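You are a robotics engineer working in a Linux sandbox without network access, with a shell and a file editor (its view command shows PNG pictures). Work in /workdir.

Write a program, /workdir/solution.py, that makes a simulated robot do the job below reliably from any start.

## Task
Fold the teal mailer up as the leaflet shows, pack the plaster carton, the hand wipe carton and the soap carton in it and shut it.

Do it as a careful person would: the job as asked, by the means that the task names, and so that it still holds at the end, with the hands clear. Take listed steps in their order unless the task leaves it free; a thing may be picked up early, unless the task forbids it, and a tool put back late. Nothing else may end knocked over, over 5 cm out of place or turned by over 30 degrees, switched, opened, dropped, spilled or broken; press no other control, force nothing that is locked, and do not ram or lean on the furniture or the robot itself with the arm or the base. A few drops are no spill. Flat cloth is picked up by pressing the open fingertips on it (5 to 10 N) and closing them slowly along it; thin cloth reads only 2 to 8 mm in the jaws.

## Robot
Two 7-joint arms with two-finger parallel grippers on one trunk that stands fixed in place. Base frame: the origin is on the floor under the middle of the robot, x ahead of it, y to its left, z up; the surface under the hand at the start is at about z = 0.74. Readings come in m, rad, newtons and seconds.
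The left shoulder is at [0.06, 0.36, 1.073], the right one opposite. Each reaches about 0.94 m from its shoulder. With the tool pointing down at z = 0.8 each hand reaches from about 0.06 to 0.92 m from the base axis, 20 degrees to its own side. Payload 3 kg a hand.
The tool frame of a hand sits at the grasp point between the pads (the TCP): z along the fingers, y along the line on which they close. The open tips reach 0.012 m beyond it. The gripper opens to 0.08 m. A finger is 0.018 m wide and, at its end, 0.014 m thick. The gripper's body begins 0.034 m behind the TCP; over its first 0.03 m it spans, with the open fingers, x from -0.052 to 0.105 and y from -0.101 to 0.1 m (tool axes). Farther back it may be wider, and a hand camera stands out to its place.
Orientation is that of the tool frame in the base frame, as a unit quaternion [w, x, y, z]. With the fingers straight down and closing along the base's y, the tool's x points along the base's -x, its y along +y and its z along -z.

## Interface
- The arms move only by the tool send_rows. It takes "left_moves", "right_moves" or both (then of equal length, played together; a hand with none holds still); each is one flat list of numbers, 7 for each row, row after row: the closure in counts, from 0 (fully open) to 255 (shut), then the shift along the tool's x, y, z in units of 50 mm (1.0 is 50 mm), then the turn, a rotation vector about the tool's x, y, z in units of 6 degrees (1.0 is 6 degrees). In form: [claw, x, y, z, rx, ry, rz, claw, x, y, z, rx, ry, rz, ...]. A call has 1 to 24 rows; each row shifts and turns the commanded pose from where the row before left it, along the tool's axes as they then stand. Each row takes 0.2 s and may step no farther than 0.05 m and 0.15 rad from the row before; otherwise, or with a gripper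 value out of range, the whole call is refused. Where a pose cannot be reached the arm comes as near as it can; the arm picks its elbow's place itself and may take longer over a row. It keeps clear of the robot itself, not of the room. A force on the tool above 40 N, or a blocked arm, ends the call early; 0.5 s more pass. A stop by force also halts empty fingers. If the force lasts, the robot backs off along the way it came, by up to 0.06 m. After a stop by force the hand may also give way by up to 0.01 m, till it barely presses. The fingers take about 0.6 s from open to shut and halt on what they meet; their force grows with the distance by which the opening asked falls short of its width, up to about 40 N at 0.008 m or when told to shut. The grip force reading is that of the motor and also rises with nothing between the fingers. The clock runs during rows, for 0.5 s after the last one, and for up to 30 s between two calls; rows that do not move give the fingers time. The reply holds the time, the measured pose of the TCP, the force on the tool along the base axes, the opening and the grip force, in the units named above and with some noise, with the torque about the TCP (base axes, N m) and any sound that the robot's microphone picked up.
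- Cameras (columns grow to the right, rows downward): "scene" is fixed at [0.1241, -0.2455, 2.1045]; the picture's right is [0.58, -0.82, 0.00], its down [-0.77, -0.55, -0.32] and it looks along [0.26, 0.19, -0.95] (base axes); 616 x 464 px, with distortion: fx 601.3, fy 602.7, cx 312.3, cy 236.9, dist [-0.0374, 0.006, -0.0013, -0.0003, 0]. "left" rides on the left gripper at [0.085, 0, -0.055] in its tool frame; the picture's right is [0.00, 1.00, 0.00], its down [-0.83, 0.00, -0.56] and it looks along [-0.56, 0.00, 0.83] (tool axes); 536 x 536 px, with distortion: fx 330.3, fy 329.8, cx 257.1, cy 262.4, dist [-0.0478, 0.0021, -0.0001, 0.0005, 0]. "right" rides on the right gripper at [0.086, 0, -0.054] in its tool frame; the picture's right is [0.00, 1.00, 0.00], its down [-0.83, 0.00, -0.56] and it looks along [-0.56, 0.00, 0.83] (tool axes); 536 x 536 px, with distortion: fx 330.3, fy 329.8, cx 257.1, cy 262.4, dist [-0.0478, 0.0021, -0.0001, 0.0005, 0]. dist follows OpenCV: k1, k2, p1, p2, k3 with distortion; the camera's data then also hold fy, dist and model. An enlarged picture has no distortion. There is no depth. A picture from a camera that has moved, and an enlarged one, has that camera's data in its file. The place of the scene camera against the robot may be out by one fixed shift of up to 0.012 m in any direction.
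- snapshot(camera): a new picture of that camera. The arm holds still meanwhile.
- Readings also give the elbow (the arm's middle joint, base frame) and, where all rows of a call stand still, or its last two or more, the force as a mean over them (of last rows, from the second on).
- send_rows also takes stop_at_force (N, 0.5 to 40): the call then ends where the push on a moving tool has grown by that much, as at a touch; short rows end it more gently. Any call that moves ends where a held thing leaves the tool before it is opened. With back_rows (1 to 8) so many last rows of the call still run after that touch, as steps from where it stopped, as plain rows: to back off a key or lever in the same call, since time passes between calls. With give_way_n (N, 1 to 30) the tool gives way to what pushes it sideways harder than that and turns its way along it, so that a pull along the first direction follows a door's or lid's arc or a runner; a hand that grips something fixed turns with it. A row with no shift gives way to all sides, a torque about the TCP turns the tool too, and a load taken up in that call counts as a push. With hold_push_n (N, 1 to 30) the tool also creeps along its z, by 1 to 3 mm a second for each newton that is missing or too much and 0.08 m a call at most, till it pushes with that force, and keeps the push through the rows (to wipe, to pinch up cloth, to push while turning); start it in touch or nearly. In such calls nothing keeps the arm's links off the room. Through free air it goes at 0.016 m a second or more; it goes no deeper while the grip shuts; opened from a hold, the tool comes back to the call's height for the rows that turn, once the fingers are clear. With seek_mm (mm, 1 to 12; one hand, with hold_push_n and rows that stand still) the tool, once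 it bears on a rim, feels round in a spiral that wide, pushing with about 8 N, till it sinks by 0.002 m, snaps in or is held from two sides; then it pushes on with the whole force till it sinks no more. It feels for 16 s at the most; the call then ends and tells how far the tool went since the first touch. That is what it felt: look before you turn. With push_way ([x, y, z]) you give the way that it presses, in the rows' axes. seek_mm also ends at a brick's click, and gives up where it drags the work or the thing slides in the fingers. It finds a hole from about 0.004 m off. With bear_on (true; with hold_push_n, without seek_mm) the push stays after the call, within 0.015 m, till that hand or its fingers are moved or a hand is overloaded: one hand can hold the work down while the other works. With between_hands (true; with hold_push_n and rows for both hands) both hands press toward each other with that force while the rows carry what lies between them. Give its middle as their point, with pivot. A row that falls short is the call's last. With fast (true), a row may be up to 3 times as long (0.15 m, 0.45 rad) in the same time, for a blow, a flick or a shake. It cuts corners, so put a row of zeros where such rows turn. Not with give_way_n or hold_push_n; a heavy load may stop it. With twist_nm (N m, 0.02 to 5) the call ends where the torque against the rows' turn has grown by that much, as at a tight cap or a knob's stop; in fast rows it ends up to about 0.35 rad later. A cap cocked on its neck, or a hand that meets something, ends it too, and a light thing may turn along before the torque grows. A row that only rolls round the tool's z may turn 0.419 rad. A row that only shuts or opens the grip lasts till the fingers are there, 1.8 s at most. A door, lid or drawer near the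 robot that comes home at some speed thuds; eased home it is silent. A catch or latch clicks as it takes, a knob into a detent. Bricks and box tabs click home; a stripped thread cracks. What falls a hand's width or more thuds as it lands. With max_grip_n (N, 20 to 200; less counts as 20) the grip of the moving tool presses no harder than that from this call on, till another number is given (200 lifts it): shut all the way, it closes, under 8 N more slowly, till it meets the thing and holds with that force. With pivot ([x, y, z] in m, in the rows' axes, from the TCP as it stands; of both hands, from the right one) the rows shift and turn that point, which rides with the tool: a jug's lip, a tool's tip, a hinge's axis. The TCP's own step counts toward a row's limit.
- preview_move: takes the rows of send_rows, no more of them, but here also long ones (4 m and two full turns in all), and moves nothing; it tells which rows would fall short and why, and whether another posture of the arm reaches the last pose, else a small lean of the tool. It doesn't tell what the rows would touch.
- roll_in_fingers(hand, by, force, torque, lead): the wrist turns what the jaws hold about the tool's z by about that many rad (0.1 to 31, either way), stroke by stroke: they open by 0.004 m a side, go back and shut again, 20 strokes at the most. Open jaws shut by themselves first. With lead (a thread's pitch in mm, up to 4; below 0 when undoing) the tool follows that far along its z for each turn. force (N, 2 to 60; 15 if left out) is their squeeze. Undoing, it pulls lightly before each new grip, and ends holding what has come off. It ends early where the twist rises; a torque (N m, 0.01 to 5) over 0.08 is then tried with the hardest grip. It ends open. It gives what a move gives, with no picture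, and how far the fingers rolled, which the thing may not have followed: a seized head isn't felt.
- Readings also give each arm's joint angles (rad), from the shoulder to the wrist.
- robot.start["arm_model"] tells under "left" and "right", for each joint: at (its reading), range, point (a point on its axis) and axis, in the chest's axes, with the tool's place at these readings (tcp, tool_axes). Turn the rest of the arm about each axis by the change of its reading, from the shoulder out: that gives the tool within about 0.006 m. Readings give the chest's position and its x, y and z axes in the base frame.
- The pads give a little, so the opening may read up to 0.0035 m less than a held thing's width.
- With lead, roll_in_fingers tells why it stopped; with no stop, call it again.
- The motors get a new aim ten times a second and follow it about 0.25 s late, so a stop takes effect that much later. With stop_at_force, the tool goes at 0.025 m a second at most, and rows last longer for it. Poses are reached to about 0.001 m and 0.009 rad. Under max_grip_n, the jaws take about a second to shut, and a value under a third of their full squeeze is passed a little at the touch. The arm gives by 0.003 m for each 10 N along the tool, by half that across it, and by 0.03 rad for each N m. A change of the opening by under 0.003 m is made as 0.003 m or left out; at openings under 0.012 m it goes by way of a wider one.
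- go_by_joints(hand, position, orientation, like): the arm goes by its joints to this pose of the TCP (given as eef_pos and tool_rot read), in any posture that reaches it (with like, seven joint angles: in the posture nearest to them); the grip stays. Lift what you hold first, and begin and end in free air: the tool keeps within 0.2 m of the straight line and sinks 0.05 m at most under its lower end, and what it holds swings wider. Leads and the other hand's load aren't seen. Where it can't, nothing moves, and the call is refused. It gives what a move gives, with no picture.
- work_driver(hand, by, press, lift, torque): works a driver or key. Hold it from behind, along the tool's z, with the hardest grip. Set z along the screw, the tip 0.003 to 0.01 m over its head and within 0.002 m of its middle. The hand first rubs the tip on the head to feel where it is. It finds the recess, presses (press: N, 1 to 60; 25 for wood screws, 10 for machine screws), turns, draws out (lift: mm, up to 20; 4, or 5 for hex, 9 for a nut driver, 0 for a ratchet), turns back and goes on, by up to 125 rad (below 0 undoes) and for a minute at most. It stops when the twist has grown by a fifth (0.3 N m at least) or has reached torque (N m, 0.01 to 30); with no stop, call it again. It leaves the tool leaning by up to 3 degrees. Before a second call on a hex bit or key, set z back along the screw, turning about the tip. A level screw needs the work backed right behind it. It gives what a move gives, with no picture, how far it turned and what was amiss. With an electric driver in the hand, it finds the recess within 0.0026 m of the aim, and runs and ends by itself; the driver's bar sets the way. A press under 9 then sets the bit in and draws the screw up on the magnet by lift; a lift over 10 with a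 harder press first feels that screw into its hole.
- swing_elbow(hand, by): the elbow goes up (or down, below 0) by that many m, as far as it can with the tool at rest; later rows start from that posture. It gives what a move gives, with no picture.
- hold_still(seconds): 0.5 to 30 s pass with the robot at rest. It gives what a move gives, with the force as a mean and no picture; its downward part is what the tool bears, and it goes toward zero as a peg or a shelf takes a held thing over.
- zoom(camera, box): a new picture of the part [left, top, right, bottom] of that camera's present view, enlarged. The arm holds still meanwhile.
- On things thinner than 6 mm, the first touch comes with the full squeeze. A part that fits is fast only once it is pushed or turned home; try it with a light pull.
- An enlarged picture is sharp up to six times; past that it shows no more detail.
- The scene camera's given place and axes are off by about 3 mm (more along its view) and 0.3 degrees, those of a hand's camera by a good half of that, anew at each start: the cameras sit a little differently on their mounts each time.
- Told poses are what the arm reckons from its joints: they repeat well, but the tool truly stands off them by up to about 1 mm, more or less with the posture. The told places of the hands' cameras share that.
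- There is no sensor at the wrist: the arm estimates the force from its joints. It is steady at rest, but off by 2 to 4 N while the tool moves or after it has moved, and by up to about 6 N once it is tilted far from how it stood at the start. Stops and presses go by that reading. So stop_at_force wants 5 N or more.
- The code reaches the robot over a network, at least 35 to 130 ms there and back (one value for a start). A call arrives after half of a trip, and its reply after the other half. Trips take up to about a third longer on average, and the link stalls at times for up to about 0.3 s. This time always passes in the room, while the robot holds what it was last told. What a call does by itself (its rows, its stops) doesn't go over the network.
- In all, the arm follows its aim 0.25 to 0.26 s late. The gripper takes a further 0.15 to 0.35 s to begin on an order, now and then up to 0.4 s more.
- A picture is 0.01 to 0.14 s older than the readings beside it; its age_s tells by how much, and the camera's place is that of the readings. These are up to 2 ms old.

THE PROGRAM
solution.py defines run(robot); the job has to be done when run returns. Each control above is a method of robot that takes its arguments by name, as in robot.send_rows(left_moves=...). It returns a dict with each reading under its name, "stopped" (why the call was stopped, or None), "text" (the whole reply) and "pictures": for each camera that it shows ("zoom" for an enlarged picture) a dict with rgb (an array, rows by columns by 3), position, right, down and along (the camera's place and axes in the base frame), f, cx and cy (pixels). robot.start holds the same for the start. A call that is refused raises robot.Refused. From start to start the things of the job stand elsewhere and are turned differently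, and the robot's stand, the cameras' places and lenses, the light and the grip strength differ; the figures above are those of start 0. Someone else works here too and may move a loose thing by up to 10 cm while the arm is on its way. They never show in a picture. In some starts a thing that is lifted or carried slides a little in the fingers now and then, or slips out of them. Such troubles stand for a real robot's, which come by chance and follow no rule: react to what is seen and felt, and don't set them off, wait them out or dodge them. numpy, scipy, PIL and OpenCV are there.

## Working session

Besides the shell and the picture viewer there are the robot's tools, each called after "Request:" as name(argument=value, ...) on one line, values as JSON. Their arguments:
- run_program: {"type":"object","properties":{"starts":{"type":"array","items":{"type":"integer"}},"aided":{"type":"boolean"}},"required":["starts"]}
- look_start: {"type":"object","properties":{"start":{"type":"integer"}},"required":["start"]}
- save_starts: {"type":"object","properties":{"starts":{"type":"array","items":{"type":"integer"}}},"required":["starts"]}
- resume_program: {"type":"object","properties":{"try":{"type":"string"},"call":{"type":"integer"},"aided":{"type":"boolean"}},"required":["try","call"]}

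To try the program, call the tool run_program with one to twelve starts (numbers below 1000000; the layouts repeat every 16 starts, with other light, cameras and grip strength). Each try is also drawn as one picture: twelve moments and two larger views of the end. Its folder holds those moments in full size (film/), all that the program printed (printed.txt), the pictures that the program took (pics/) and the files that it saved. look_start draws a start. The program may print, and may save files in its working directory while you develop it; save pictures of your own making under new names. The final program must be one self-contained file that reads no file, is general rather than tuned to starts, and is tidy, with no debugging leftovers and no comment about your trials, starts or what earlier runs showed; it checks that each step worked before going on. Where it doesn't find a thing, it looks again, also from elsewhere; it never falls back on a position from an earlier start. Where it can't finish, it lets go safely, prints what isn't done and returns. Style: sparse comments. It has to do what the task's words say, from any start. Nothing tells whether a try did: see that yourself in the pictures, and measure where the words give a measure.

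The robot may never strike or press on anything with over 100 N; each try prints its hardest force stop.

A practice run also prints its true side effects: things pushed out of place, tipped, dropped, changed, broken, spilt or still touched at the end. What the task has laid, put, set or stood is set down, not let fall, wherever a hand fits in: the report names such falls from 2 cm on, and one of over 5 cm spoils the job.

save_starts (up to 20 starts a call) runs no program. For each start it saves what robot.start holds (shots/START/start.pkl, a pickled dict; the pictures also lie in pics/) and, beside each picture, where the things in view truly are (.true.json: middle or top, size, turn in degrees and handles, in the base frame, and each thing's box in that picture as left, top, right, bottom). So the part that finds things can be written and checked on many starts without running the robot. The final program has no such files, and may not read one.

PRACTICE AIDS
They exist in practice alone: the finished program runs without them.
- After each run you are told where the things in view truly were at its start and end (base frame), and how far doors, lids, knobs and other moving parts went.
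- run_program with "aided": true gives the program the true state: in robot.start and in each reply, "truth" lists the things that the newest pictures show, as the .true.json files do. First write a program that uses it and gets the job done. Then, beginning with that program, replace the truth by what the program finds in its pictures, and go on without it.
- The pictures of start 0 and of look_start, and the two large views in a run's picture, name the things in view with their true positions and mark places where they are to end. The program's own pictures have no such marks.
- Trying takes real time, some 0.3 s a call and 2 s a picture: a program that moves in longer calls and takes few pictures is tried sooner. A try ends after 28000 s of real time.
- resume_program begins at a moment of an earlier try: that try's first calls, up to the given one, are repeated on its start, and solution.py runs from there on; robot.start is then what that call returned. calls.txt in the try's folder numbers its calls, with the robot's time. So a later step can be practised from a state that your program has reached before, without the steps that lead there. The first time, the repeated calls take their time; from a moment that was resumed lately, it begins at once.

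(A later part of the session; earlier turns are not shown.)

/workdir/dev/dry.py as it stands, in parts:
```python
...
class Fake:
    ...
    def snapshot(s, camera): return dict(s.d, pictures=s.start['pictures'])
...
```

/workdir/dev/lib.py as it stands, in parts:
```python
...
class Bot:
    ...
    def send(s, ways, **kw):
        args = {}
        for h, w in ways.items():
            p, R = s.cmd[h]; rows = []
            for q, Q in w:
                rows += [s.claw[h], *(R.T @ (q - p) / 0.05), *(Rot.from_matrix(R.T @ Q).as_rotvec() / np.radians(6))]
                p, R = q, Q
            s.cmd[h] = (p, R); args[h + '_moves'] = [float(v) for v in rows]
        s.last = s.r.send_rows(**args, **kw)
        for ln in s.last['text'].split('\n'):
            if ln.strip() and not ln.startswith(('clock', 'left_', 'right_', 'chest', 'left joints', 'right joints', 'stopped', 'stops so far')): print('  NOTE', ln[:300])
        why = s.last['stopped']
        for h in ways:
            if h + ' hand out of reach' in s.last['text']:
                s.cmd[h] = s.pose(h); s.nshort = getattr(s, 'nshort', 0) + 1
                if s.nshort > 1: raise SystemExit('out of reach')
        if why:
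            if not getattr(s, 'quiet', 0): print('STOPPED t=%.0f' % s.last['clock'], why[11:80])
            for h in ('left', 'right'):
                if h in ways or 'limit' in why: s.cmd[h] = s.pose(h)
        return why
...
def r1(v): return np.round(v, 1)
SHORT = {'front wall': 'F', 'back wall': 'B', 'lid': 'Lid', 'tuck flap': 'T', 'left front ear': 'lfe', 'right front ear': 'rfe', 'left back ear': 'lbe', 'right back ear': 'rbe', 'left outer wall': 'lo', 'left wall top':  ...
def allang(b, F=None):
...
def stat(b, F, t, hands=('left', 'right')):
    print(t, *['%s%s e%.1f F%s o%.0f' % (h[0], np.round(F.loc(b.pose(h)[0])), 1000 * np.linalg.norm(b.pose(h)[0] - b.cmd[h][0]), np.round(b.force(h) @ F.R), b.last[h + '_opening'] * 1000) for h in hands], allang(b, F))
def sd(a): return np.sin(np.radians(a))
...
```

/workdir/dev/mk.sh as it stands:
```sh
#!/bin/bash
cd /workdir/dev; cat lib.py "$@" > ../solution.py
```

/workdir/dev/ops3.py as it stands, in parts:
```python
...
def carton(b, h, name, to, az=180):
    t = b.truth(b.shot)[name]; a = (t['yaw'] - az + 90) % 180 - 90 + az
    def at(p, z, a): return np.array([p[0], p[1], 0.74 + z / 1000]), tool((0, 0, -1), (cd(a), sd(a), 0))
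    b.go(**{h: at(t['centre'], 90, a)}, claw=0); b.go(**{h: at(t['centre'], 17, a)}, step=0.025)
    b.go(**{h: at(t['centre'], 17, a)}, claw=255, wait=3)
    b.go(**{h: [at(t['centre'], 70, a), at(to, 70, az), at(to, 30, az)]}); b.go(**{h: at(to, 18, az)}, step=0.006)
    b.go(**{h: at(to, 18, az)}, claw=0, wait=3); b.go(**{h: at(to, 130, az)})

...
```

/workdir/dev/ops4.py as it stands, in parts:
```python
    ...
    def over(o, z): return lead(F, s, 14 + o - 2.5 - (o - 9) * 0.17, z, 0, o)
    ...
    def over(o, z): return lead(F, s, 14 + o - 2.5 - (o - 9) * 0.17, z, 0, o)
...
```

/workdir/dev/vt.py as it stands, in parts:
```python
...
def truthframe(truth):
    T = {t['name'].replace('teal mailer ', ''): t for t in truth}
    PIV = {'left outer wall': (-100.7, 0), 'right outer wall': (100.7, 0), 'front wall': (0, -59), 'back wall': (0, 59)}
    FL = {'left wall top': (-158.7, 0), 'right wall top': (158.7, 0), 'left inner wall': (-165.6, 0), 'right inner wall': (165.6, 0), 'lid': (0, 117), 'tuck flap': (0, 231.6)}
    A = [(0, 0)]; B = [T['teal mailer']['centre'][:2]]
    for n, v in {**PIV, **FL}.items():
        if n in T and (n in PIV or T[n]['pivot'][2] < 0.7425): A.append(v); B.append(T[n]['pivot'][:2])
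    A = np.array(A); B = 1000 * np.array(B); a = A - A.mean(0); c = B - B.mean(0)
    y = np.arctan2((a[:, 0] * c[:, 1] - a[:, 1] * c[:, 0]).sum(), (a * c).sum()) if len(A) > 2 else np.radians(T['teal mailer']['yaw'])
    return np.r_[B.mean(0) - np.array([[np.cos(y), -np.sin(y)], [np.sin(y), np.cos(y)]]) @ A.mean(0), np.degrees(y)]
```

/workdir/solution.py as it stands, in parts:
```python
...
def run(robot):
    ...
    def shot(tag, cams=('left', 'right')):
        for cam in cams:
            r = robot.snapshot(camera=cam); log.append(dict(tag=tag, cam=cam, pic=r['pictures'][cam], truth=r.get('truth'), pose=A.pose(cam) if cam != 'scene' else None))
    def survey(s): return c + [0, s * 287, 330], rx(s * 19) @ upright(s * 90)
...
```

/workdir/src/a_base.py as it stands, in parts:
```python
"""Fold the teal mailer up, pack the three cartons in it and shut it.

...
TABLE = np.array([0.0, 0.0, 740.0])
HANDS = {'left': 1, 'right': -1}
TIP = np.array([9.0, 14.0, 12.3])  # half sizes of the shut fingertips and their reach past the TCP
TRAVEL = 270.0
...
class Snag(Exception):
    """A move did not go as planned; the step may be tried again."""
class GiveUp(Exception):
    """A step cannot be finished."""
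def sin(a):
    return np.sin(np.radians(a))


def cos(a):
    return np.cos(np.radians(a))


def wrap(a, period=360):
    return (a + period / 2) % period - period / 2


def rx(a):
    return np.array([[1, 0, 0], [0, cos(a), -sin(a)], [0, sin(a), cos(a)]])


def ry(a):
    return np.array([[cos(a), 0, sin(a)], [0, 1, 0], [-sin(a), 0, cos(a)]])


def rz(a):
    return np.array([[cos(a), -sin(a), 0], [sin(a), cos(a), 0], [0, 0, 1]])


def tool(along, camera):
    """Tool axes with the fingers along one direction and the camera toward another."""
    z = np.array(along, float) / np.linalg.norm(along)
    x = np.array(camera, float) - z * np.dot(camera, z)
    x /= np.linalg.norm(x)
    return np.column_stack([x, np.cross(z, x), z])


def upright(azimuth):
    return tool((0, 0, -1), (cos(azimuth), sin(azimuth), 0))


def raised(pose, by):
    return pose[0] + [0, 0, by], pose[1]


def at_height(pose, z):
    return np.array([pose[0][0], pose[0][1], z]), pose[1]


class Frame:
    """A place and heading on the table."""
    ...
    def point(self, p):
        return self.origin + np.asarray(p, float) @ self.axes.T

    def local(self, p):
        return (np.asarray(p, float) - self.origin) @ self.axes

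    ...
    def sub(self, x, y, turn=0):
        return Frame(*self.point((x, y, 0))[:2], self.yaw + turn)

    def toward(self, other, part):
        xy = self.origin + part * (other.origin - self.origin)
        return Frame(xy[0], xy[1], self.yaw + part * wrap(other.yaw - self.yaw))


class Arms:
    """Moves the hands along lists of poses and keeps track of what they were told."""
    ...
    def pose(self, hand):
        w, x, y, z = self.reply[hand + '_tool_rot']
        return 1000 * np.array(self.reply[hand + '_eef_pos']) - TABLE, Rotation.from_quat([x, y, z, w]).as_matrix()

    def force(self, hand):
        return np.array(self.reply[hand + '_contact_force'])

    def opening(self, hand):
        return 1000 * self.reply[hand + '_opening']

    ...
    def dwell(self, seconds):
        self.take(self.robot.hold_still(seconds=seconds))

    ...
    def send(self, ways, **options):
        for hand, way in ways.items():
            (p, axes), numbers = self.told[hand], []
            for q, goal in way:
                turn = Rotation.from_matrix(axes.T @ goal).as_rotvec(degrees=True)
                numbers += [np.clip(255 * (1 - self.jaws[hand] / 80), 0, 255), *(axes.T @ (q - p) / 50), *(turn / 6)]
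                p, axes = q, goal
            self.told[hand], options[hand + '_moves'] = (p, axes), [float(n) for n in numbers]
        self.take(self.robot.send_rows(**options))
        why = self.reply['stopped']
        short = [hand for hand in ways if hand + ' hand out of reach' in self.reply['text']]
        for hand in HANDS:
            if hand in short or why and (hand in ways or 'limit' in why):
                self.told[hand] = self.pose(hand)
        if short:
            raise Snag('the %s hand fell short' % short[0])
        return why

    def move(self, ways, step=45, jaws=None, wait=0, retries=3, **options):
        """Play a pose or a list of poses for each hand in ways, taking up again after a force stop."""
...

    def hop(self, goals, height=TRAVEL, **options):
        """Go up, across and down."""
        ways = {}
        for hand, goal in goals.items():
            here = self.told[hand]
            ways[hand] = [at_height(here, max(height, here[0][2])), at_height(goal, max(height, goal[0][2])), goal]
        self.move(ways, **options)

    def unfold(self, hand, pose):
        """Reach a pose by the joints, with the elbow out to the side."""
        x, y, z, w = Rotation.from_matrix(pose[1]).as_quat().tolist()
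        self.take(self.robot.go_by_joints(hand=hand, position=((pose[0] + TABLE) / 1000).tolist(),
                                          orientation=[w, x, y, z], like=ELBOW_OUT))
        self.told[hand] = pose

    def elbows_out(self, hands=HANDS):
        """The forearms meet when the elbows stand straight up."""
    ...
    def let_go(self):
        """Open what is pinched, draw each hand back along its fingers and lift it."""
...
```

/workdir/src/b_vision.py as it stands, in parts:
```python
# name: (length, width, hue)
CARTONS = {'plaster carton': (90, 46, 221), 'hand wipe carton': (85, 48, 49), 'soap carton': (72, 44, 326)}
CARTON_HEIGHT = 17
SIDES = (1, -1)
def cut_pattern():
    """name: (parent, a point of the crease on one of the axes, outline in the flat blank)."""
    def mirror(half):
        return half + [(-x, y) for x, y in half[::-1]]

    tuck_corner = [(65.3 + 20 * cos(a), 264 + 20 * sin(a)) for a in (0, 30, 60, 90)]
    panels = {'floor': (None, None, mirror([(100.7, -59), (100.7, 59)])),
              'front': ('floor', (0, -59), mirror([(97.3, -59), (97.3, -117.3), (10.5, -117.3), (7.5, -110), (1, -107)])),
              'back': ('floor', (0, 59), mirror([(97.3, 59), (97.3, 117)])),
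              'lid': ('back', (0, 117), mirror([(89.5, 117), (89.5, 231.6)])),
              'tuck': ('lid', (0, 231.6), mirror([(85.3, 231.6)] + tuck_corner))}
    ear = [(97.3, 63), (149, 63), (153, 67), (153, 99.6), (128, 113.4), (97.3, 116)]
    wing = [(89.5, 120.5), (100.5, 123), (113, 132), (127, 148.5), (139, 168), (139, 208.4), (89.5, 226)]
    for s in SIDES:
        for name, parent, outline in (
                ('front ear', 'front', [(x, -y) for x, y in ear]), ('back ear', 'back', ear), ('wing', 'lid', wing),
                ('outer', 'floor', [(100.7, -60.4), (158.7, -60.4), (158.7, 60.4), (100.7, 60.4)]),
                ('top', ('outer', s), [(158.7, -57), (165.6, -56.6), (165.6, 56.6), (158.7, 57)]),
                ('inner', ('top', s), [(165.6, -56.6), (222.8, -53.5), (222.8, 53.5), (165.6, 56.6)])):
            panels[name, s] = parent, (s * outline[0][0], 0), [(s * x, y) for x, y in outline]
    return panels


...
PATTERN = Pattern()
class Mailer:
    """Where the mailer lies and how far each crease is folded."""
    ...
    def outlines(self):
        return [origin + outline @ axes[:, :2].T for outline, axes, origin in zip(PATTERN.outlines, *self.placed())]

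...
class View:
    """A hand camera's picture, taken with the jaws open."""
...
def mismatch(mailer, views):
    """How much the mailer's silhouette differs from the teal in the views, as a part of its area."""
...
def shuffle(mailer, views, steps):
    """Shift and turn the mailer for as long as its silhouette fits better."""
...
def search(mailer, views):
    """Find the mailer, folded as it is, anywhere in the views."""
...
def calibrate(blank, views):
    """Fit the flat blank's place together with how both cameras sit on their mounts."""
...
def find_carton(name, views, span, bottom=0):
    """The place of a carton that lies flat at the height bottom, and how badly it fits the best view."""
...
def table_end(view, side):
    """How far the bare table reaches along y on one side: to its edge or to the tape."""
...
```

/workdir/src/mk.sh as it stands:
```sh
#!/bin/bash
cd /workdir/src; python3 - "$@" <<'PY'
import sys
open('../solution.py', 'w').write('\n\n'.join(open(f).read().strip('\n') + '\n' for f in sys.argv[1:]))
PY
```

```bash
cd /workdir && python3 - <<'E'
s = open('src/a_base.py').read()
old = s[s.index("    def hop(self"):s.index("    def unfold(")]
new = '''    def hop(self, goals, height=TRAVEL, jaws=None):
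        """Go up, then set the jaws while going across, then go down."""
        if any(self.told[hand][0][2] < height - 1 for hand in goals):
            self.move({hand: at_height(self.told[hand], max(height, self.told[hand][0][2])) for hand in goals})
        self.move({hand: [at_height(goal, max(height, goal[0][2])), goal] for hand, goal in goals.items()}, jaws=jaws)

'''
s = s.replace(old, new)
open('src/a_base.py', 'w').write(s)
E
cat > src/c_poses.py <<'E'
# Fingers are held a little askew wherever they press, so that they touch with one corner.
PLUMB = upright(-90)
HOLDING = rz(8) @ ry(5) @ rx(-31) @ upright(90)
BACKING = rz(4) @ ry(2) @ rx(-28) @ upright(90)
LEADING_CORNER = TIP * [-1, 1, 1]
LID_HINGE = np.array([0, 60, 59.5])


def corner(frame, point, axes, toward=(0, 0, -1)):
    """The pose that puts at point the corner of the shut fingertips that reaches farthest along toward."""
    signs = np.append(np.sign(np.array(toward) @ axes[:, :2] + 1e-9), 1)
    return frame.pose(point - axes @ (signs * TIP), axes)


def pusher(crease, y, z, lean=0):
    """Shut fingers outside a flap, their leading corner at y, z. The flap lies along -y of crease."""
    axes = rz(-4) @ ry(-2) @ rx(lean - 2) @ PLUMB
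    return crease.pose((0, y, z) - axes @ LEADING_CORNER, axes)


def on_face(crease, angle, radius, lean):
    return pusher(crease, -radius * cos(angle) - 1.5 * sin(angle), 1.5 + radius * sin(angle) - 1.5 * cos(angle), lean)


def behind_flap(crease, length, angle, lap=12):
    """Leaning fingers that carry a flap's edge while it is low and push on its face once it is steep."""
    lean = np.interp(angle, [70, 120], [28, 32])
    if angle >= 90 - lean:
        return on_face(crease, angle, length - lap, lean)
    y = -length * cos(angle) - 1.5 * sin(angle) + lap * sin(lean)
    z = 1.5 + length * sin(angle) - 1.5 * cos(angle) - lap * cos(lean)
    return pusher(crease, y, max(z, 1.5 + 18 * sin(lean)), lean)


def on_tuck(box, hinge, slope, x, out=36, lean=0):
    """Jaws across the tuck flap, which starts at hinge (y, z) and rises at slope."""
    axes = rx(slope - 90) @ ry(lean) @ upright(180)
    return box.pose((x, hinge[0] + out * cos(slope), hinge[1] + out * sin(slope)), axes)


def on_front(box, side, angle, lift=0, out=40, aside=1):
    """Jaws across the front wall, set and leaning away from the side that is worked on."""
    axes = rx(90 - angle) @ ry(-side * 20 * aside) @ upright(90 + 90 * side)
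    return box.pose((-side * (10 + 40 * aside), -59 - out * cos(angle), 1.5 + out * sin(angle) + lift), axes)


def behind_ear(box, side, wall, wall_angle, angle):
    """Shut fingers on the outer face of an ear; wall is -1 for the front and 1 for the back."""
    axes = rx(22) @ ry(side * 20) @ PLUMB if wall > 0 else ry(side * 18) @ PLUMB
    up = np.array([0, wall * cos(wall_angle), sin(wall_angle)])
    inward, outward = np.array([0, -wall * sin(wall_angle), cos(wall_angle)]), np.array([side, 0, 0])
    along, normal = outward * cos(angle) + inward * sin(angle), inward * cos(angle) - outward * sin(angle)
    x, y, z = normal @ axes
    standoff = 1.5 + 9 * abs(x) + 15 * abs(y) + max(0, -19 * z)
    tip = np.array([side * 97.3, wall * 59, 1.5]) + 34 * up + 36 * along - standoff * normal
    return box.pose(tip - TIP[2] * axes[:, 2], axes)


def astride_side(box, side, inside, z, jaws, lean=0):
    """Jaws across a side wall, the leading edge of the inner fingertip that far inside its crease."""
    offset = ry(side * lean) @ [-side * (jaws / 2 + TIP[1]), 0, -TIP[2]]
    return box.pose((side * (100.7 - inside), 0, z) - offset, ry(side * lean) @ PLUMB)


def behind_side(box, side, outer, roll, jaws):
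    """The inner finger on the outside of a side flap that stands at outer and is curled by roll."""
    slope = outer + roll
    reach, lap = (62, 15) if slope < 90 else (48, 0)
    inside = min(3, max(0, roll / 3)) - 61 * cos(outer) - reach * cos(slope)
    z = 61 * sin(outer) + reach * sin(slope) - lap
    return astride_side(box, side, inside, z, jaws, np.interp(slope, [90, 135], [20, 0]))


def at_wing(box, side, outside, ahead, jaws=46, slope=90):
    """Level jaws pointing in from the side; the front finger's tip is outside the wing's crease and ahead of the lid."""
    up, forward = np.array([0, cos(slope), sin(slope)]), np.array([0, -sin(slope), cos(slope)])
    place = np.array([side * (89.5 + outside + TIP[2]), 61.6, 59.4]) + 66 * up + (ahead - jaws / 2) * forward
    return box.pose(place, tool((-side, 0, 0), up))


def behind_lid(box, slope, gap=0):
    normal = np.array([0, sin(slope), -cos(slope)])
    return corner(box, LID_HINGE + (0, 100 * cos(slope), 100 * sin(slope)) + (1.5 + gap) * normal, BACKING, -normal)


def tuck_spot(slope, tuck, radius, gap=0):
    """Where (y, z) a fingertip touches the outside of the tuck flap, with the lid at slope."""
    way = slope + tuck
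    gap += 1.5 + max(0, 14 * sin(208 - way))
    return LID_HINGE[1:] + (114.6 * cos(slope) + radius * cos(way) + gap * sin(way),
                            114.6 * sin(slope) + radius * sin(way) - gap * cos(way))


def over_lid(box, spot, jaws, finger=-1, lean=28):
    """Open jaws leaning to the front, the inner corner of the front (-1) or the rear (1) fingertip at spot."""
    along, across = np.array([0, sin(lean), -cos(lean)]), np.array([0, cos(lean), sin(lean)])
    return box.pose((0, *spot) - finger * jaws / 2 * across - TIP[2] * along, rz(3) @ tool(along, (-1, 0, 0)))


def in_corner(blank, pair, side, gap, z):
    """Upright fingers in one of two opposite nooks of the flat blank, between an ear and a side flap."""
    x, y = np.abs(blank.axes.T @ upright(180))[:2, :2] @ TIP[:2] + gap
    return blank.point((side * (153 + x), -side * pair * (60.4 + y), z)), upright(180)


def plan_drags(blank, goal):
    """Lists of places to drag the blank along, each with the pair of nooks that keeps the arms apart."""
    drags, hub = [], goal.sub(0, 55).origin
    while len(drags) < 4:
        want = wrap(goal.yaw - blank.yaw)
        lines = {pair: (blank.yaw - 23 * pair) % 180 for pair in SIDES}
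        turns = {pair: np.clip(want, 19 - line, 161 - line) for pair, line in lines.items() if 16 < line < 164}
        pair = min(turns, key=lambda pair: abs(want - turns[pair]))
        turn, start = turns[pair], blank.sub(0, 55)
        stops = [start] + [Frame(500, hub[1], blank.yaw + turn * part) for part in (0, 1) if abs(want) > 15]
        stops += [goal.sub(0, 55)] * int(abs(want - turn) < 1)
        places = [a.toward(b, part).sub(0, -55) for a, b in zip(stops, stops[1:]) for part in np.linspace(
            0, 1, 2 + int(np.linalg.norm(b.origin - a.origin) / 20 + abs(wrap(b.yaw - a.yaw)) / 6))[1:]]
        drags.append((pair, [blank] + places))
        if abs(want - turn) < 1:
            break
        blank = places[-1]
    return drags


def clearance(points, name, carton):
    """How far a carton lies from the nearest of some points."""
    beyond = np.abs(carton.local(points)[:, :2]) - np.array(CARTONS[name][:2]) / 2
    return np.linalg.norm(np.maximum(beyond, 0), axis=1).min()
E
cat > src/d_job.py <<'E'
WORKER = {1: 'right', -1: 'left'}
SIDE_NAMES = {1: 'right', -1: 'left'}
# name: (x in the box where it is lowered, x where it is let go, height of the TCP there)
PACKING = {'plaster carton': (-41, -41, 27.5), 'hand wipe carton': (11, -13, 33.5), 'soap carton': (39, 39, 33.5)}
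GRIP_HEIGHT = 20


class Job:
    def __init__(self, robot):
        self.robot, self.arms = robot, Arms(robot)
        self.move, self.hop = self.arms.move, self.arms.hop
        self.mounts = {hand: np.zeros(6) for hand in HANDS}
        self.mailer, self.cartons, self.span = Mailer(Frame(540, -60, 0)), {}, None

    @property
    def box(self):
        return self.mailer.frame

    @property
    def fold(self):
        return self.mailer.fold

    def view(self, hand):
        return View(self.robot.snapshot(camera=hand)['pictures'][hand], hand, self.mounts[hand])

    def views(self, poses):
        self.hop(poses, jaws=80)
        self.arms.elbows_out()
        return [self.view(hand) for hand in poses]

    def survey_poses(self, shift=0):
        return {hand: (np.array([540 - abs(shift), shift - 60 + 287 * s, 330]), rx(19 * s) @ upright(90 * s))
                for hand, s in HANDS.items()}

    def look_poses(self, turn=0):
        points = np.vstack(self.mailer.outlines())
        x, y, z = (points.min(axis=0) + points.max(axis=0)) / 2
        return {hand: (np.array([min(x, 570) + 140 * cos(100 + turn), y + 140 * s * sin(100 + turn), 270 + 0.6 * z]),
                       upright((100 + turn) * s)) for hand, s in HANDS.items()}

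    def rest_pose(self, hand):
        return np.array([450, self.box.origin[1] + 400 * HANDS[hand], 300]), upright(100 * HANDS[hand])

    def reach(self, goals, jaws=0):
        """Bring hands to their work and the other one out of the way."""
        self.hop({hand: goals.get(hand) or self.rest_pose(hand) for hand in HANDS}, jaws=jaws)

    def look(self, *creases):
        for turn in (0, 25):
            mailer = locate(self.mailer, self.views(self.look_poses(turn)), creases)
            if mailer is None:
                self.mailer = search(self.mailer, self.views(self.survey_poses(turn)))
                continue
            moved, self.mailer = np.linalg.norm(mailer.frame.origin - self.box.origin), mailer
            if moved < 50 or turn:
                return
        raise GiveUp('finding the mailer')

    def achieve(self, what, done, action, creases=(), tries=3):
        """Do a step, look, and do it again until it is seen to have worked."""
        while not done():
            tries -= 1
            if tries < 0:
                raise GiveUp(what)
            try:
                action()
            except Snag as snag:
                print('%s: %s' % (what, snag))
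                self.arms.let_go()
            self.look(*creases)

    def lies_at(self, place, within=15):
        return np.linalg.norm(self.box.origin - place.origin) < within and abs(wrap(self.box.yaw - place.yaw)) < 5

    def get_bearings(self):
        """Find the work area, the blank and the cartons, and calibrate the cameras on the blank."""
        for hand, pose in self.survey_poses().items():
            self.arms.unfold(hand, pose)
        for shift in (0, 60, -60):
            views = self.views(self.survey_poses(shift))
            self.span = table_end(views[1], -1), table_end(views[0], 1)
            self.mailer = search(self.mailer, views)
            if None not in self.span and mismatch(self.mailer, views) < 0.3:
                break
        else:
            raise GiveUp('finding the mailer')
        x, y, _ = self.box.point((0, 55, 0))
        views += self.views({hand: (np.array([min(x, 570) - 90, y + 190 * s, 300]), upright(180))
                             for hand, s in HANDS.items()})
        views += self.views(self.look_poses())
        self.mailer, self.mounts = calibrate(shuffle(self.mailer, views, (4, 2)), views)
        if mismatch(self.mailer, views) > 0.3:
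            raise GiveUp('finding the mailer')
        for name in CARTONS:
            self.find(name, views)

    def find(self, name, views=()):
        place, miss = find_carton(name, views, self.span)
        for shift in (0, -90, 90):
            if miss < 6:
                break
            place, miss = find_carton(name, self.views(self.survey_poses(shift)), self.span)
        if place is None:
            raise GiveUp('finding the ' + name)
        self.cartons[name] = place

    def pick(self, name):
        """Take a carton across its width, looking again from just above it. Returns the hand."""
        place = self.cartons[name]
        hand = 'left' if place.origin[1] > self.box.origin[1] else 'right'

        def above(z):
            middle = 180 - 15 * HANDS[hand]
            return place.point((0, 0, z)), upright(middle + wrap(place.yaw - middle, 180))

        self.reach({hand: above(130)}, jaws=80)
        for z in (110, 90, 90, 90):
            seen, miss = find_carton(name, [self.view(hand)], self.span)
            if seen is None:
                raise Snag('the %s is not where it was seen' % name)
            moved, place = np.linalg.norm(seen.origin - place.origin), seen
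            self.cartons[name] = place
            if moved < 6 and miss < 3 and z < 100:
                break
            self.move({hand: above(z - 30 * (z > 100))})
        self.move({hand: above(36)})
        self.move({hand: above(GRIP_HEIGHT)}, step=5, retries=0, stop_at_force=12)
        self.move({hand: above(GRIP_HEIGHT)}, jaws=0, wait=3)
        if abs(self.arms.opening(hand) + 1.5 - CARTONS[name][1]) > 4:
            raise Snag('the %s is not held across its width' % name)
        self.move({hand: above(48)}, step=15)
        return hand

    def park(self, name, place):
        hand = self.pick(name)
        spot = place.point((0, 0, 0)), upright(place.yaw)
        self.move({hand: at_height(spot, 48)}, step=30)
        self.move({hand: at_height(spot, GRIP_HEIGHT + 1)}, step=7)
        self.move({hand: at_height(spot, GRIP_HEIGHT + 1)}, jaws=80, wait=3)
        self.move({hand: at_height(spot, 90)})
        self.cartons[name] = place

    def working_room(self, flat, upright_place):
        """Points on the table that the mailer or a fingertip will pass over."""
        blank = PATTERN.point[::3]
        blank = np.vstack([blank, blank * 0.6, blank * 0.25])
        room = [flat.point(np.vstack([blank, [(0, 325, 0), (50, 320, 0), (22, -165, 0)]]))]
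        for pair, places in plan_drags(self.box, flat):
            room += [place.point(blank) for place in places]
            room += [[in_corner(place, pair, side, 15, 0)[0] for side in SIDES] for place in (places[0], places[-1])]
        room += [flat.toward(upright_place, part).point(blank[blank[:, 1] < 130]) for part in np.linspace(0, 1, 9)]
        room += [upright_place.point([(side * x, y, 0) for side in SIDES for x in (245, 280) for y in (-50, -20)])]
        return np.vstack(room)

    def make_room(self, room):
        """Set the cartons that lie in the way aside."""
        for name in list(CARTONS) * 3:
            here = self.cartons[name]
            if clearance(room, name, here) > 15:
                continue
            others = np.array([place.point((x, 0, 0)) for other, place in self.cartons.items() if other != name
                               for x in (-25, 0, 25)])

            def cost(spot):
                lack = max(0, 35 - clearance(room, name, spot)) + max(0, 62 - clearance(others, name, spot))
                return 30 * lack + np.linalg.norm(spot.origin - here.origin)

            left = here.origin[1] > self.box.origin[1]
            ys = self.span[1] - np.arange(32, 200, 15) if left else self.span[0] + np.arange(42, 200, 15)
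            spot = min((Frame(x, y, 180) for x in range(430, 700, 20) for y in ys), key=cost)
            try:
                self.park(name, spot)
                self.find(name, [self.view('left' if left else 'right')])
            except Snag as snag:
                print('setting the %s aside: %s' % (name, snag))
                self.arms.let_go()
                self.find(name)
            self.looked = False

    def drag_blank(self, goal):
        pair, places = plan_drags(self.box, goal)[0]
        sides = sorted(SIDES, key=lambda side: -in_corner(self.box, pair, side, 0, 0)[0][1])

        def ways(stops):
            return {hand: [in_corner(place, pair, side, gap, z) for place, gap, z in stops]
                    for hand, side in zip(HANDS, sides)}

        self.reach({hand: way[0] for hand, way in ways([(self.box, 7, 60)]).items()})
        self.move(ways([(self.box, 7, 20)]))
        self.move(ways([(self.box, 7, 13.1), (self.box, 1.5, 13.1)]), step=2)
        self.move(ways([(place, 1.5, 13.1) for place in places[1:]]))
        self.move(ways([(places[-1], 6, 14), (places[-1], 6, 100)]))
        self.mailer.frame = places[-1]

    def press(self, hand, frame, x, y, axes, force):
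        """Hold the card down with a fingertip; the arm gives by about 1 mm for 2.7 N."""
        self.move({hand: corner(frame, (x, y, 7), axes)})
        idle, z = self.arms.force(hand)[2], 3 - force / 2.8
        for _ in range(3):
            self.move({hand: corner(frame, (x, y, z), axes)}, step=2)
            lack = force - self.arms.force(hand)[2] + idle
            if lack < 2.5:
                return
            z -= lack / 2.6

    def felt(self, hand, crease):
        p, axes = self.arms.pose(hand)
        return crease.local(p + axes @ LEADING_CORNER)

    def overfold(self, hand, crease, length, start, top, dwell):
        """Card springs back by about half, and less when it is held a while."""
        self.move({hand: [behind_flap(crease, length, a) for a in (*np.arange(start, top - 10, 9), top - 10,
                                                                   top - 6, top - 3, top)]})
        if dwell:
            self.arms.dwell(dwell)
        self.move({hand: [behind_flap(crease, length, a) for a in range(top - 10, 50, -12)]
                   + [pusher(crease, -length, 45, 28)]})

    def raise_tuck(self):
        """Prise the tuck flap up by its edge; it is the handle for the long walls."""
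        crease, length, bite = self.box.sub(0, 231.6, 180), 52, 6.5
        if self.fold['tuck'] > 16:
            self.reach({'left': pusher(crease, -90, 110, 28), 'right': corner(crease, (0, 56, 110), HOLDING)})
            self.press('right', crease, 0, 56, HOLDING, 16)
            self.move({'left': pusher(crease, -72, 11, 28)})
            self.overfold('left', crease, length, self.fold['tuck'] - 4, 120, 0)
            return self.fold.update(tuck=57)
        self.reach({'left': pusher(crease, -length - 30, 110), 'right': corner(crease, (0, 56, 110), HOLDING)})
        self.move({'left': [pusher(crease, -length - 8, 50), pusher(crease, -length - 5, 4)]})
        self.move({'left': pusher(crease, -length - 5, -1.5)}, step=2)
        table = self.felt('left', crease)[2]
        self.press('right', crease, 0, 56, HOLDING, 19)
        y = -length + bite + 1
        for _ in range(3):
            self.move({'left': pusher(crease, y, table)}, step=2)
            edge = self.felt('left', crease)[1]
            if y - edge > bite - 1:
                break
            y = edge + bite + 1
        crease = crease.sub(0, edge + length)

        def arc(angle, depth, lean=0):
            return pusher(crease, (depth - length) * cos(angle), table + (length - depth) * sin(angle), lean)

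        # The edge slips off the finger at first, but keeps enough of a kink for a second bite.
        self.move({'left': [arc(a, bite) for a in np.linspace(0, 30, 9)[1:]]})
        self.move({'left': [arc(a, depth) for a, depth in zip(np.linspace(30, 9, 6), (bite, bite, bite, 3, 0, -4))]
                   + [raised(arc(0, -5), 3)]})
        self.move({'left': [raised(arc(0, depth), 0.3) for depth in (-4, 5)]}, step=2)
        self.move({'left': [raised(arc(a, np.interp(a, [16, 40], [5, 13]), np.interp(a, [0, 16], [0, 28])), 0.3)
                            for a in (4, 8, 12, 16, 22, 30, 40, 50, 60)]})
        self.move({'right': raised(self.arms.told['right'], 2)}, step=2)
        self.overfold('left', crease, length, 68, 120, 0)
        self.fold.update(tuck=57)

    def tuck_hinge(self):
        """The y and z of the tuck flap's crease, and the flap's slope."""
        back, slope = self.fold['back'], self.fold['back'] + self.fold['lid']
        return ((59 + 58 * cos(back) + 114.6 * cos(slope), 1.5 + 58 * sin(back) + 114.6 * sin(slope)),
                slope + self.fold['tuck'])

    def hoist(self, spot, axes, crease, x, top, twist, low):
        """Hold the card down at spot and swing what lies beyond the crease up by the tuck flap, then down to low."""
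        box, (hinge, slope) = self.box, self.tuck_hinge()
        slope, start = max(65, slope), np.degrees(np.arctan2(hinge[1] - 1.5, hinge[0] - crease))

        def swung(angle, out=36):
            place = crease + (231.3 - crease) * cos(angle), 1.5 + (231.3 - crease) * sin(angle)
            return on_tuck(box, place, np.interp(angle, [start, top], [slope, twist]), x, out)

        self.reach({'left': on_tuck(box, hinge, slope, x, 120), 'right': corner(box, (*spot, 110), axes)},
                   jaws={'left': 36, 'right': 0})
        self.press('right', box, *spot, axes, 15.5)
        self.move({'left': on_tuck(box, hinge, slope, x)}, step=20)
        self.pinch('left')
        self.move({'left': [swung(a) for a in (*np.arange(start + 5, top, 5), *np.arange(top, low - 1, -5))]})
        self.move({'left': swung(low)}, jaws=50, wait=3)
        self.move({'left': swung(low, 110)})

    def pinch(self, hand):
        self.move({hand: self.arms.told[hand]}, jaws=0, wait=3)
        if self.arms.opening(hand) > 7:
            raise Snag('the %s hand holds more than the card' % hand)

    def crease_front(self):
        axes = rz(6) @ ry(3) @ rx(22) @ PLUMB
        self.hoist((0, -88), axes, -59, 30, 60, 110, 15)
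        self.move({'right': corner(self.box, (0, -88, 3.5), axes)}, step=2)
        self.move({'right': corner(self.box, (0, -135, 60), axes)}, step=15)
        self.fold.update(front=18)

    def fold_front(self):
        crease = self.box.sub(22, -59)
        self.reach({'right': pusher(crease, -90, 110, 28), 'left': corner(crease, (0, 72, 110), HOLDING)})
        self.press('left', crease, 0, 72, HOLDING, 16)
        self.move({'right': pusher(crease, -80, 30, 28)})
        self.move({'right': [pusher(crease, -75, 11, 28), behind_flap(crease, 58, 18)]}, step=15)
        self.overfold('right', crease, 58, 18, 148, 6)
        self.fold.update(front=83)

    def crease_back(self):
        self.hoist((-38, -26), rz(6) @ ry(3) @ rx(-3) @ PLUMB, 59, 50, 85, 105, 45)
        self.fold.update(back=35, lid=0, tuck=35)

    def fold_back(self):
        """Push the back wall over from under the lid."""
        crease, axes = self.box.sub(-36, 59, 180), rz(6) @ ry(3) @ rx(-3) @ PLUMB
        self.reach({'left': pusher(crease, -215, 45, 38), 'right': corner(self.box, (-38, -26, 110), axes)})
        self.press('right', self.box, -38, -26, axes, 16)
        self.move({'left': pusher(crease, -150, 45, 38)})
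        self.move({'left': pusher(crease, -12, 50, 40)}, step=8)
        self.move({'left': [on_face(crease, a, 52, 42) for a in np.linspace(98, 143, 12)]})
        self.arms.dwell(6)
        self.move({'left': [on_face(crease, a, 52, 42) for a in range(133, 80, -12)] + [pusher(crease, -170, 45, 38)]},
                  step=20)
        self.fold.update(back=68, lid=-27, tuck=33)

    def hold_front(self, side, worker=None, aside=1):
        """Pinch the front wall with the hand that does not work on this side; returns the hand and its poses."""
        hand, angle = WORKER[-side], self.fold['front']

        def held(lift=-2, out=40, box=self.box, angle=max(90, angle + 1)):
            return on_front(box, side, angle, lift, out, aside)

        self.reach({hand: held(0, 110, self.box.sub(0, -30 * (aside < 1)), angle), WORKER[side]: worker},
                   jaws={hand: 36, WORKER[side]: 0})
        self.move({hand: [held(0, 90, angle=angle), held(0, angle=angle)]}, step=20)
        self.pinch(hand)
        self.move({hand: held()}, step=3)
        return hand, held

    def leave_front(self, hand, held):
        self.move({hand: held(0, box=self.box)}, jaws=36, wait=3)
        self.move({hand: [held(0, 90, self.box), held(0, 150, self.box.sub(0, -40))]})

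    def carry(self, goal, aside):
        hand, held = self.hold_front(1, aside=aside)
        self.move({hand: [held(2, box=self.box.toward(goal, part)) for part in np.linspace(0, 1, 17)[1:]]
                   + [held(0, box=goal)]})
        self.mailer.frame = goal
        self.leave_front(hand, held)

    def fold_ears(self, side):
        box, hand = self.box, WORKER[side]
        grip = self.hold_front(side, box.pose((side * 210, -70, 160), PLUMB))
        for wall, name, wall_angle in ((-1, 'front ear', 90), (1, 'back ear', min(88, self.fold['back'] + 6))):
            if self.fold[name, side] > EAR_FOLDED:
                continue
            way = [behind_ear(box, side, wall, wall_angle, a) for a in (-12, *np.arange(0, 91, 15), *range(100, 151, 10))]
            beside = way[0][0] + box.axes @ (side * 45, 0, 0), way[0][1]
            self.move({hand: [raised(beside, 70), beside] + way})
            self.arms.dwell(4)
            way = [behind_ear(box, side, wall, wall_angle, a) for a in np.linspace(150, 50, 7)[1:]]
            self.move({hand: way + [raised(way[-1], 70)]})
            self.fold[name, side] = 86
        self.move({hand: box.pose((side * 210, -70, 160), PLUMB)})
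        self.leave_front(*grip)

    def raise_side(self, side):
        """Lift the box a little, so that a finger gets under the side flap, and stand the flap up."""
        hand, crease = WORKER[side], self.box.sub(side * 100.7, -31 - 14 * side, side * 90)
        holder, held = self.hold_front(side, pusher(crease, -150, 110, 28))
        self.move({holder: held(42), hand: pusher(crease, -150, 20, 28)}, step=20)
        self.move({hand: [pusher(crease, -135, 10.5, 28)] + [behind_flap(crease, 125, a, 15) for a in (9, 14)]}, step=8)
        self.move({holder: [held(lift) for lift in (30, 20, 12, 6, 2, 0, -2)]})
        self.move({hand: [behind_flap(crease, 128 - 0.2 * a, a, 15) for a in np.linspace(14, 88, 15)]})
        self.move({hand: [behind_flap(crease, 113, a, 15) for a in np.linspace(88, 36, 7)] + [pusher(crease, -130, 75, 28)]})
        self.fold['outer', side] = 39
        self.leave_front(holder, held)

    def hold_tuck(self, side, worker):
        """Stand the back wall upright by twisting the tuck flap; its ear would jam the side wall otherwise."""
        hand, box, (hinge, slope) = WORKER[-side], self.box, self.tuck_hinge()

        def held(hinge, slope, out=34):
            pose = on_tuck(box, hinge, slope, -side * 50, out, -side * 20)
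            return pose[0], pose[1] @ rz(90 - 90 * side)

        self.reach({hand: held(hinge, slope, 100), WORKER[side]: worker}, jaws={hand: 60, WORKER[side]: 0})
        self.move({hand: held(hinge, slope)}, step=20)
        self.pinch(hand)
        upright_hinge = 59 + 58 * cos(92) + 114.6 * cos(77), 1.5 + 58 * sin(92) + 114.6 * sin(77)
        self.move({hand: held(upright_hinge, 103)}, step=8)
        return hand, lambda out=34: held(upright_hinge, 103, out)

    def roll_side(self, side):
        """Curl the side flap over the ears, squeeze it, and press on it until its tabs click."""
        box, hand = self.box, WORKER[side]
        outer, roll = self.fold['outer', side] - 6, self.fold['top', side] + self.fold['inner', side]
        roll, jaws = (roll - 10, 46) if roll > 55 else (0, 0)
        first = behind_side(box, side, outer, roll, jaws)
        ready = first[0] + box.axes @ (side * 25, 0, 40), first[1]
        by_tuck = self.fold['back'] < 80
        holder, held = self.hold_tuck(side, ready) if by_tuck else self.hold_front(side, ready)
        self.move({hand: [behind_side(box, side, a, roll, jaws) for a in np.linspace(outer, 88, 8)]}, jaws=jaws)
        if not jaws:
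            self.move({hand: [behind_side(box, side, 90, a, 0) for a in (10, 20, 30, 45)]})
            self.move({hand: [behind_side(box, side, 90, 45, width) for width in (12, 24, 36, 46)]}, jaws=46, wait=2)
        self.move({hand: [behind_side(box, side, 90, a, 46) for a in np.linspace(max(55, roll), max(85, roll), 4)]})

        def astride(jaws, z):
            return astride_side(box, side, 13 + 0.83 * jaws, z, jaws)

        self.move({hand: astride(46, 24)}, step=6, retries=0)
        self.move({hand: astride(46, 17.5)}, step=3)
        self.move({hand: [astride(width, 17.5) for width in (36, 26, 16, 9)]}, jaws=0, wait=3)
        self.arms.clicked = False
        for _ in range(8):
            self.move({hand: astride(9, 11)}, step=2)
            self.move({hand: astride(9, 8)}, jaws=26, step=0.5)
            if self.arms.clicked:
                break
            self.move({hand: astride(9, 17.5)}, step=4)
            self.move({hand: astride(9, 17.5)}, jaws=0, wait=3)
        self.move({hand: astride(9, 110)})
        if self.arms.clicked:
            self.fold.update({'front': 88, 'back': 88, ('outer', side): 90, ('top', side): 85, ('inner', side): 95,
                              ('front ear', side): 90, ('back ear', side): 90})
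        if by_tuck:
            self.move({holder: held()}, jaws=60, wait=3)
            self.move({holder: held(100)})
        else:
            self.leave_front(holder, held)

    def pack(self, name):
        """Set a carton on the floor of the box; the second one pushes the first aside to make room."""
        hand = self.pick(name)
        box, (x, end, z) = self.box, PACKING[name]
        p, axes = self.arms.told[hand]
        held, miss = find_carton(name, [self.view(hand)], self.span, p[2] - GRIP_HEIGHT)
        slid = np.clip((held.origin - p) @ axes[:, 0], -20, 20) if miss < 3 else 0

        def at(x, z):
            return box.pose((x, 6 + slid, z), PLUMB)

        self.move({hand: [at(HANDS[hand] * -200, 48), at(HANDS[hand] * -170, 95), at(x, 95)]}, step=30)
        self.move({hand: at(x, z + 12)}, step=20)
        self.move({hand: [at(x, z), at(end, z)]}, step=5)
        self.move({hand: at(end, z)}, jaws=self.arms.opening(hand) + 9, wait=3)
        self.move({hand: [at(end, 90), box.pose((0, -25, 140), PLUMB)]})
        self.move({hand: self.arms.told[hand]}, jaws=80, wait=2)
        self.cartons[name] = box.sub(end, 6, 90)
        self.find_packed(name, self.view(hand))

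    def find_packed(self, name, view):
        place, miss = find_carton(name, [view], self.span, 3)
        if place is None:
            raise Snag('the %s is not in the box' % name)
        self.cartons[name] = place

    def packed(self, name):
        return np.all(np.abs(self.box.local(self.cartons[name].origin)[:2]) < (75, 30))

    def fold_wing(self, side):
        """Sweep the wing forward with one finger, then squeeze it toward the lid between both."""
        box, hand, slope = self.box, WORKER[side], min(65, self.fold['back'] + self.fold['lid'])

        def at(*numbers, **others):
            return at_wing(box, side, *numbers, **others)

        grip = self.hold_front(side, at(120, -32, slope=slope), aside=0.35)
        self.move({hand: at(36, -32, slope=slope)}, step=20, jaws=46)
        self.move({hand: [at(36, -14, slope=a) for a in np.linspace(slope, 90, 4)]}, step=12)
        self.move({hand: [at(*spot) for spot in ((36, 0), (34, 12), (29, 26), (20, 34), (10, 35), (2, 34), (-8, 33),
                                                 (-18, 32), (-27, 30))]}, step=8)
        self.move({hand: [at(-30, 25, 32), at(-34, 17, 18)]}, jaws=18, step=4, wait=3)
        self.arms.dwell(6)
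        self.move({hand: at(-28, 32)}, jaws=46, step=4, wait=1)
        self.move({hand: [at(-15, 36), at(5, 36), at(90, 36)]}, step=15)
        self.fold['wing', side] = 90
        self.leave_front(*grip)

    def tip_lid(self):
        """Crease the lid forward, so that it hangs over the box."""
        slope = self.fold['back'] + self.fold['lid']
        self.reach({'left': behind_lid(self.box, slope, 25)})
        self.move({'left': [behind_lid(self.box, a) for a in np.linspace(slope, 150, 15)]}, wait=3)
        self.move({'left': [behind_lid(self.box, a) for a in np.linspace(150, 100, 6)]})
        self.fold.update(lid=26)

    def shut_lid(self):
        """One hand backs the box. The other steers the tuck flap in with one finger and presses the lid with the other."""
        box, now = self.box, (self.fold['back'] + self.fold['lid'], self.fold['tuck'])

        def backing(y, z):
            return corner(box, (0, y, z), BACKING, (0, -1, -1))

        self.reach({'left': backing(85, 130), 'right': over_lid(box, tuck_spot(*now, 32, 25), 42)},
                   jaws={'left': 0, 'right': 42})
        self.move({'left': backing(70, 28)})
        self.move({'left': backing(61.5, 28)}, step=4)
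        spots = [tuck_spot(*np.maximum(now, stage), 32) for stage in (now, (124, 52), (130, 62), (133, 72), (135, 84),
                                                                      (137, 96), (139, 108), (141, 116), (146, 116))]
        spots += [tuck_spot(*stage) for stage in ((151, 116, 31), (155, 114, 29), (159, 110, 26), (163, 104, 23))]
        self.move({'right': [over_lid(box, spot, 42) for spot in spots]}, step=6)
        y, z = spots[-1] + (42 * cos(28), 42 * sin(28) - 3)
        self.move({'right': over_lid(box, (y, z), 42, 1)}, step=3)
        self.move({'right': [over_lid(box, (y, z), width, 1) for width in (42, 52, 62, 72)]}, jaws=72, wait=2)
        self.move({'right': over_lid(box, (y - 10, 66), 72, 1, 20)}, step=5)
        self.move({'right': over_lid(box, (y - 10, 58), 72, 1, 20)}, step=2)
        self.arms.dwell(5)
        self.move({'right': over_lid(box, (y - 20, 110), 72, 1, 20), 'left': backing(80, 40)}, step=6)
        self.fold.update(lid=90, tuck=90)

    def folded(self, what, crease, angle, action, *others, tries=3):
        self.achieve(what, lambda: self.fold[crease] > angle, action, (crease,) + others, tries)

    def fold_up(self):
        middle = np.clip(np.mean(self.span), -110, 0)
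        flat, facing = Frame(510, middle - 50, -20), Frame(530, middle, -90)
        if self.fold['tuck'] < 10:
            self.looked = True
            self.make_room(self.working_room(flat, facing))
            if not self.looked:
                self.look()
            self.achieve('laying the blank ready', lambda: self.lies_at(flat), lambda: self.drag_blank(flat), tries=7)
        if self.fold['back'] < 20:
            self.folded('raising the tuck flap', 'tuck', 42, self.raise_tuck, tries=5)
        self.folded('creasing the front wall', 'front', 12, self.crease_front, 'tuck')
        self.folded('folding the front wall up', 'front', 76, self.fold_front)
        self.folded('creasing the back wall', 'back', 22, self.crease_back, 'lid', 'tuck')
        self.folded('folding the back wall up', 'back', 60, self.fold_back, 'lid', 'tuck')
        if self.fold['wing', 1] < 45:
            self.achieve('turning the mailer', lambda: self.lies_at(facing, 30), lambda: self.carry(facing, 1))
        for side in SIDES:
            ears = ('front ear', side), ('back ear', side)
            self.achieve('folding the %s ears in' % SIDE_NAMES[side],
                         lambda: min(self.fold[ear] for ear in ears) > EAR_FOLDED, lambda: self.fold_ears(side), ears)
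        for side in SIDES:
            outer, top, inner = ('outer', side), ('top', side), ('inner', side)
            self.folded('raising the %s side wall' % SIDE_NAMES[side], outer, 25, lambda: self.raise_side(side))
            self.achieve('locking the %s side wall' % SIDE_NAMES[side],
                         lambda: self.fold[outer] > 82 and self.fold[top] + self.fold[inner] > 160,
                         lambda: self.roll_side(side), (outer, top, inner, 'back', 'lid', 'tuck'))

    def fill(self):
        for name in PACKING:
            self.achieve('packing the ' + name, lambda: self.packed(name), lambda: self.pack(name), tries=4)

    def shut(self):
        for side in SIDES:
            self.folded('folding the %s wing in' % SIDE_NAMES[side], ('wing', side), 83,
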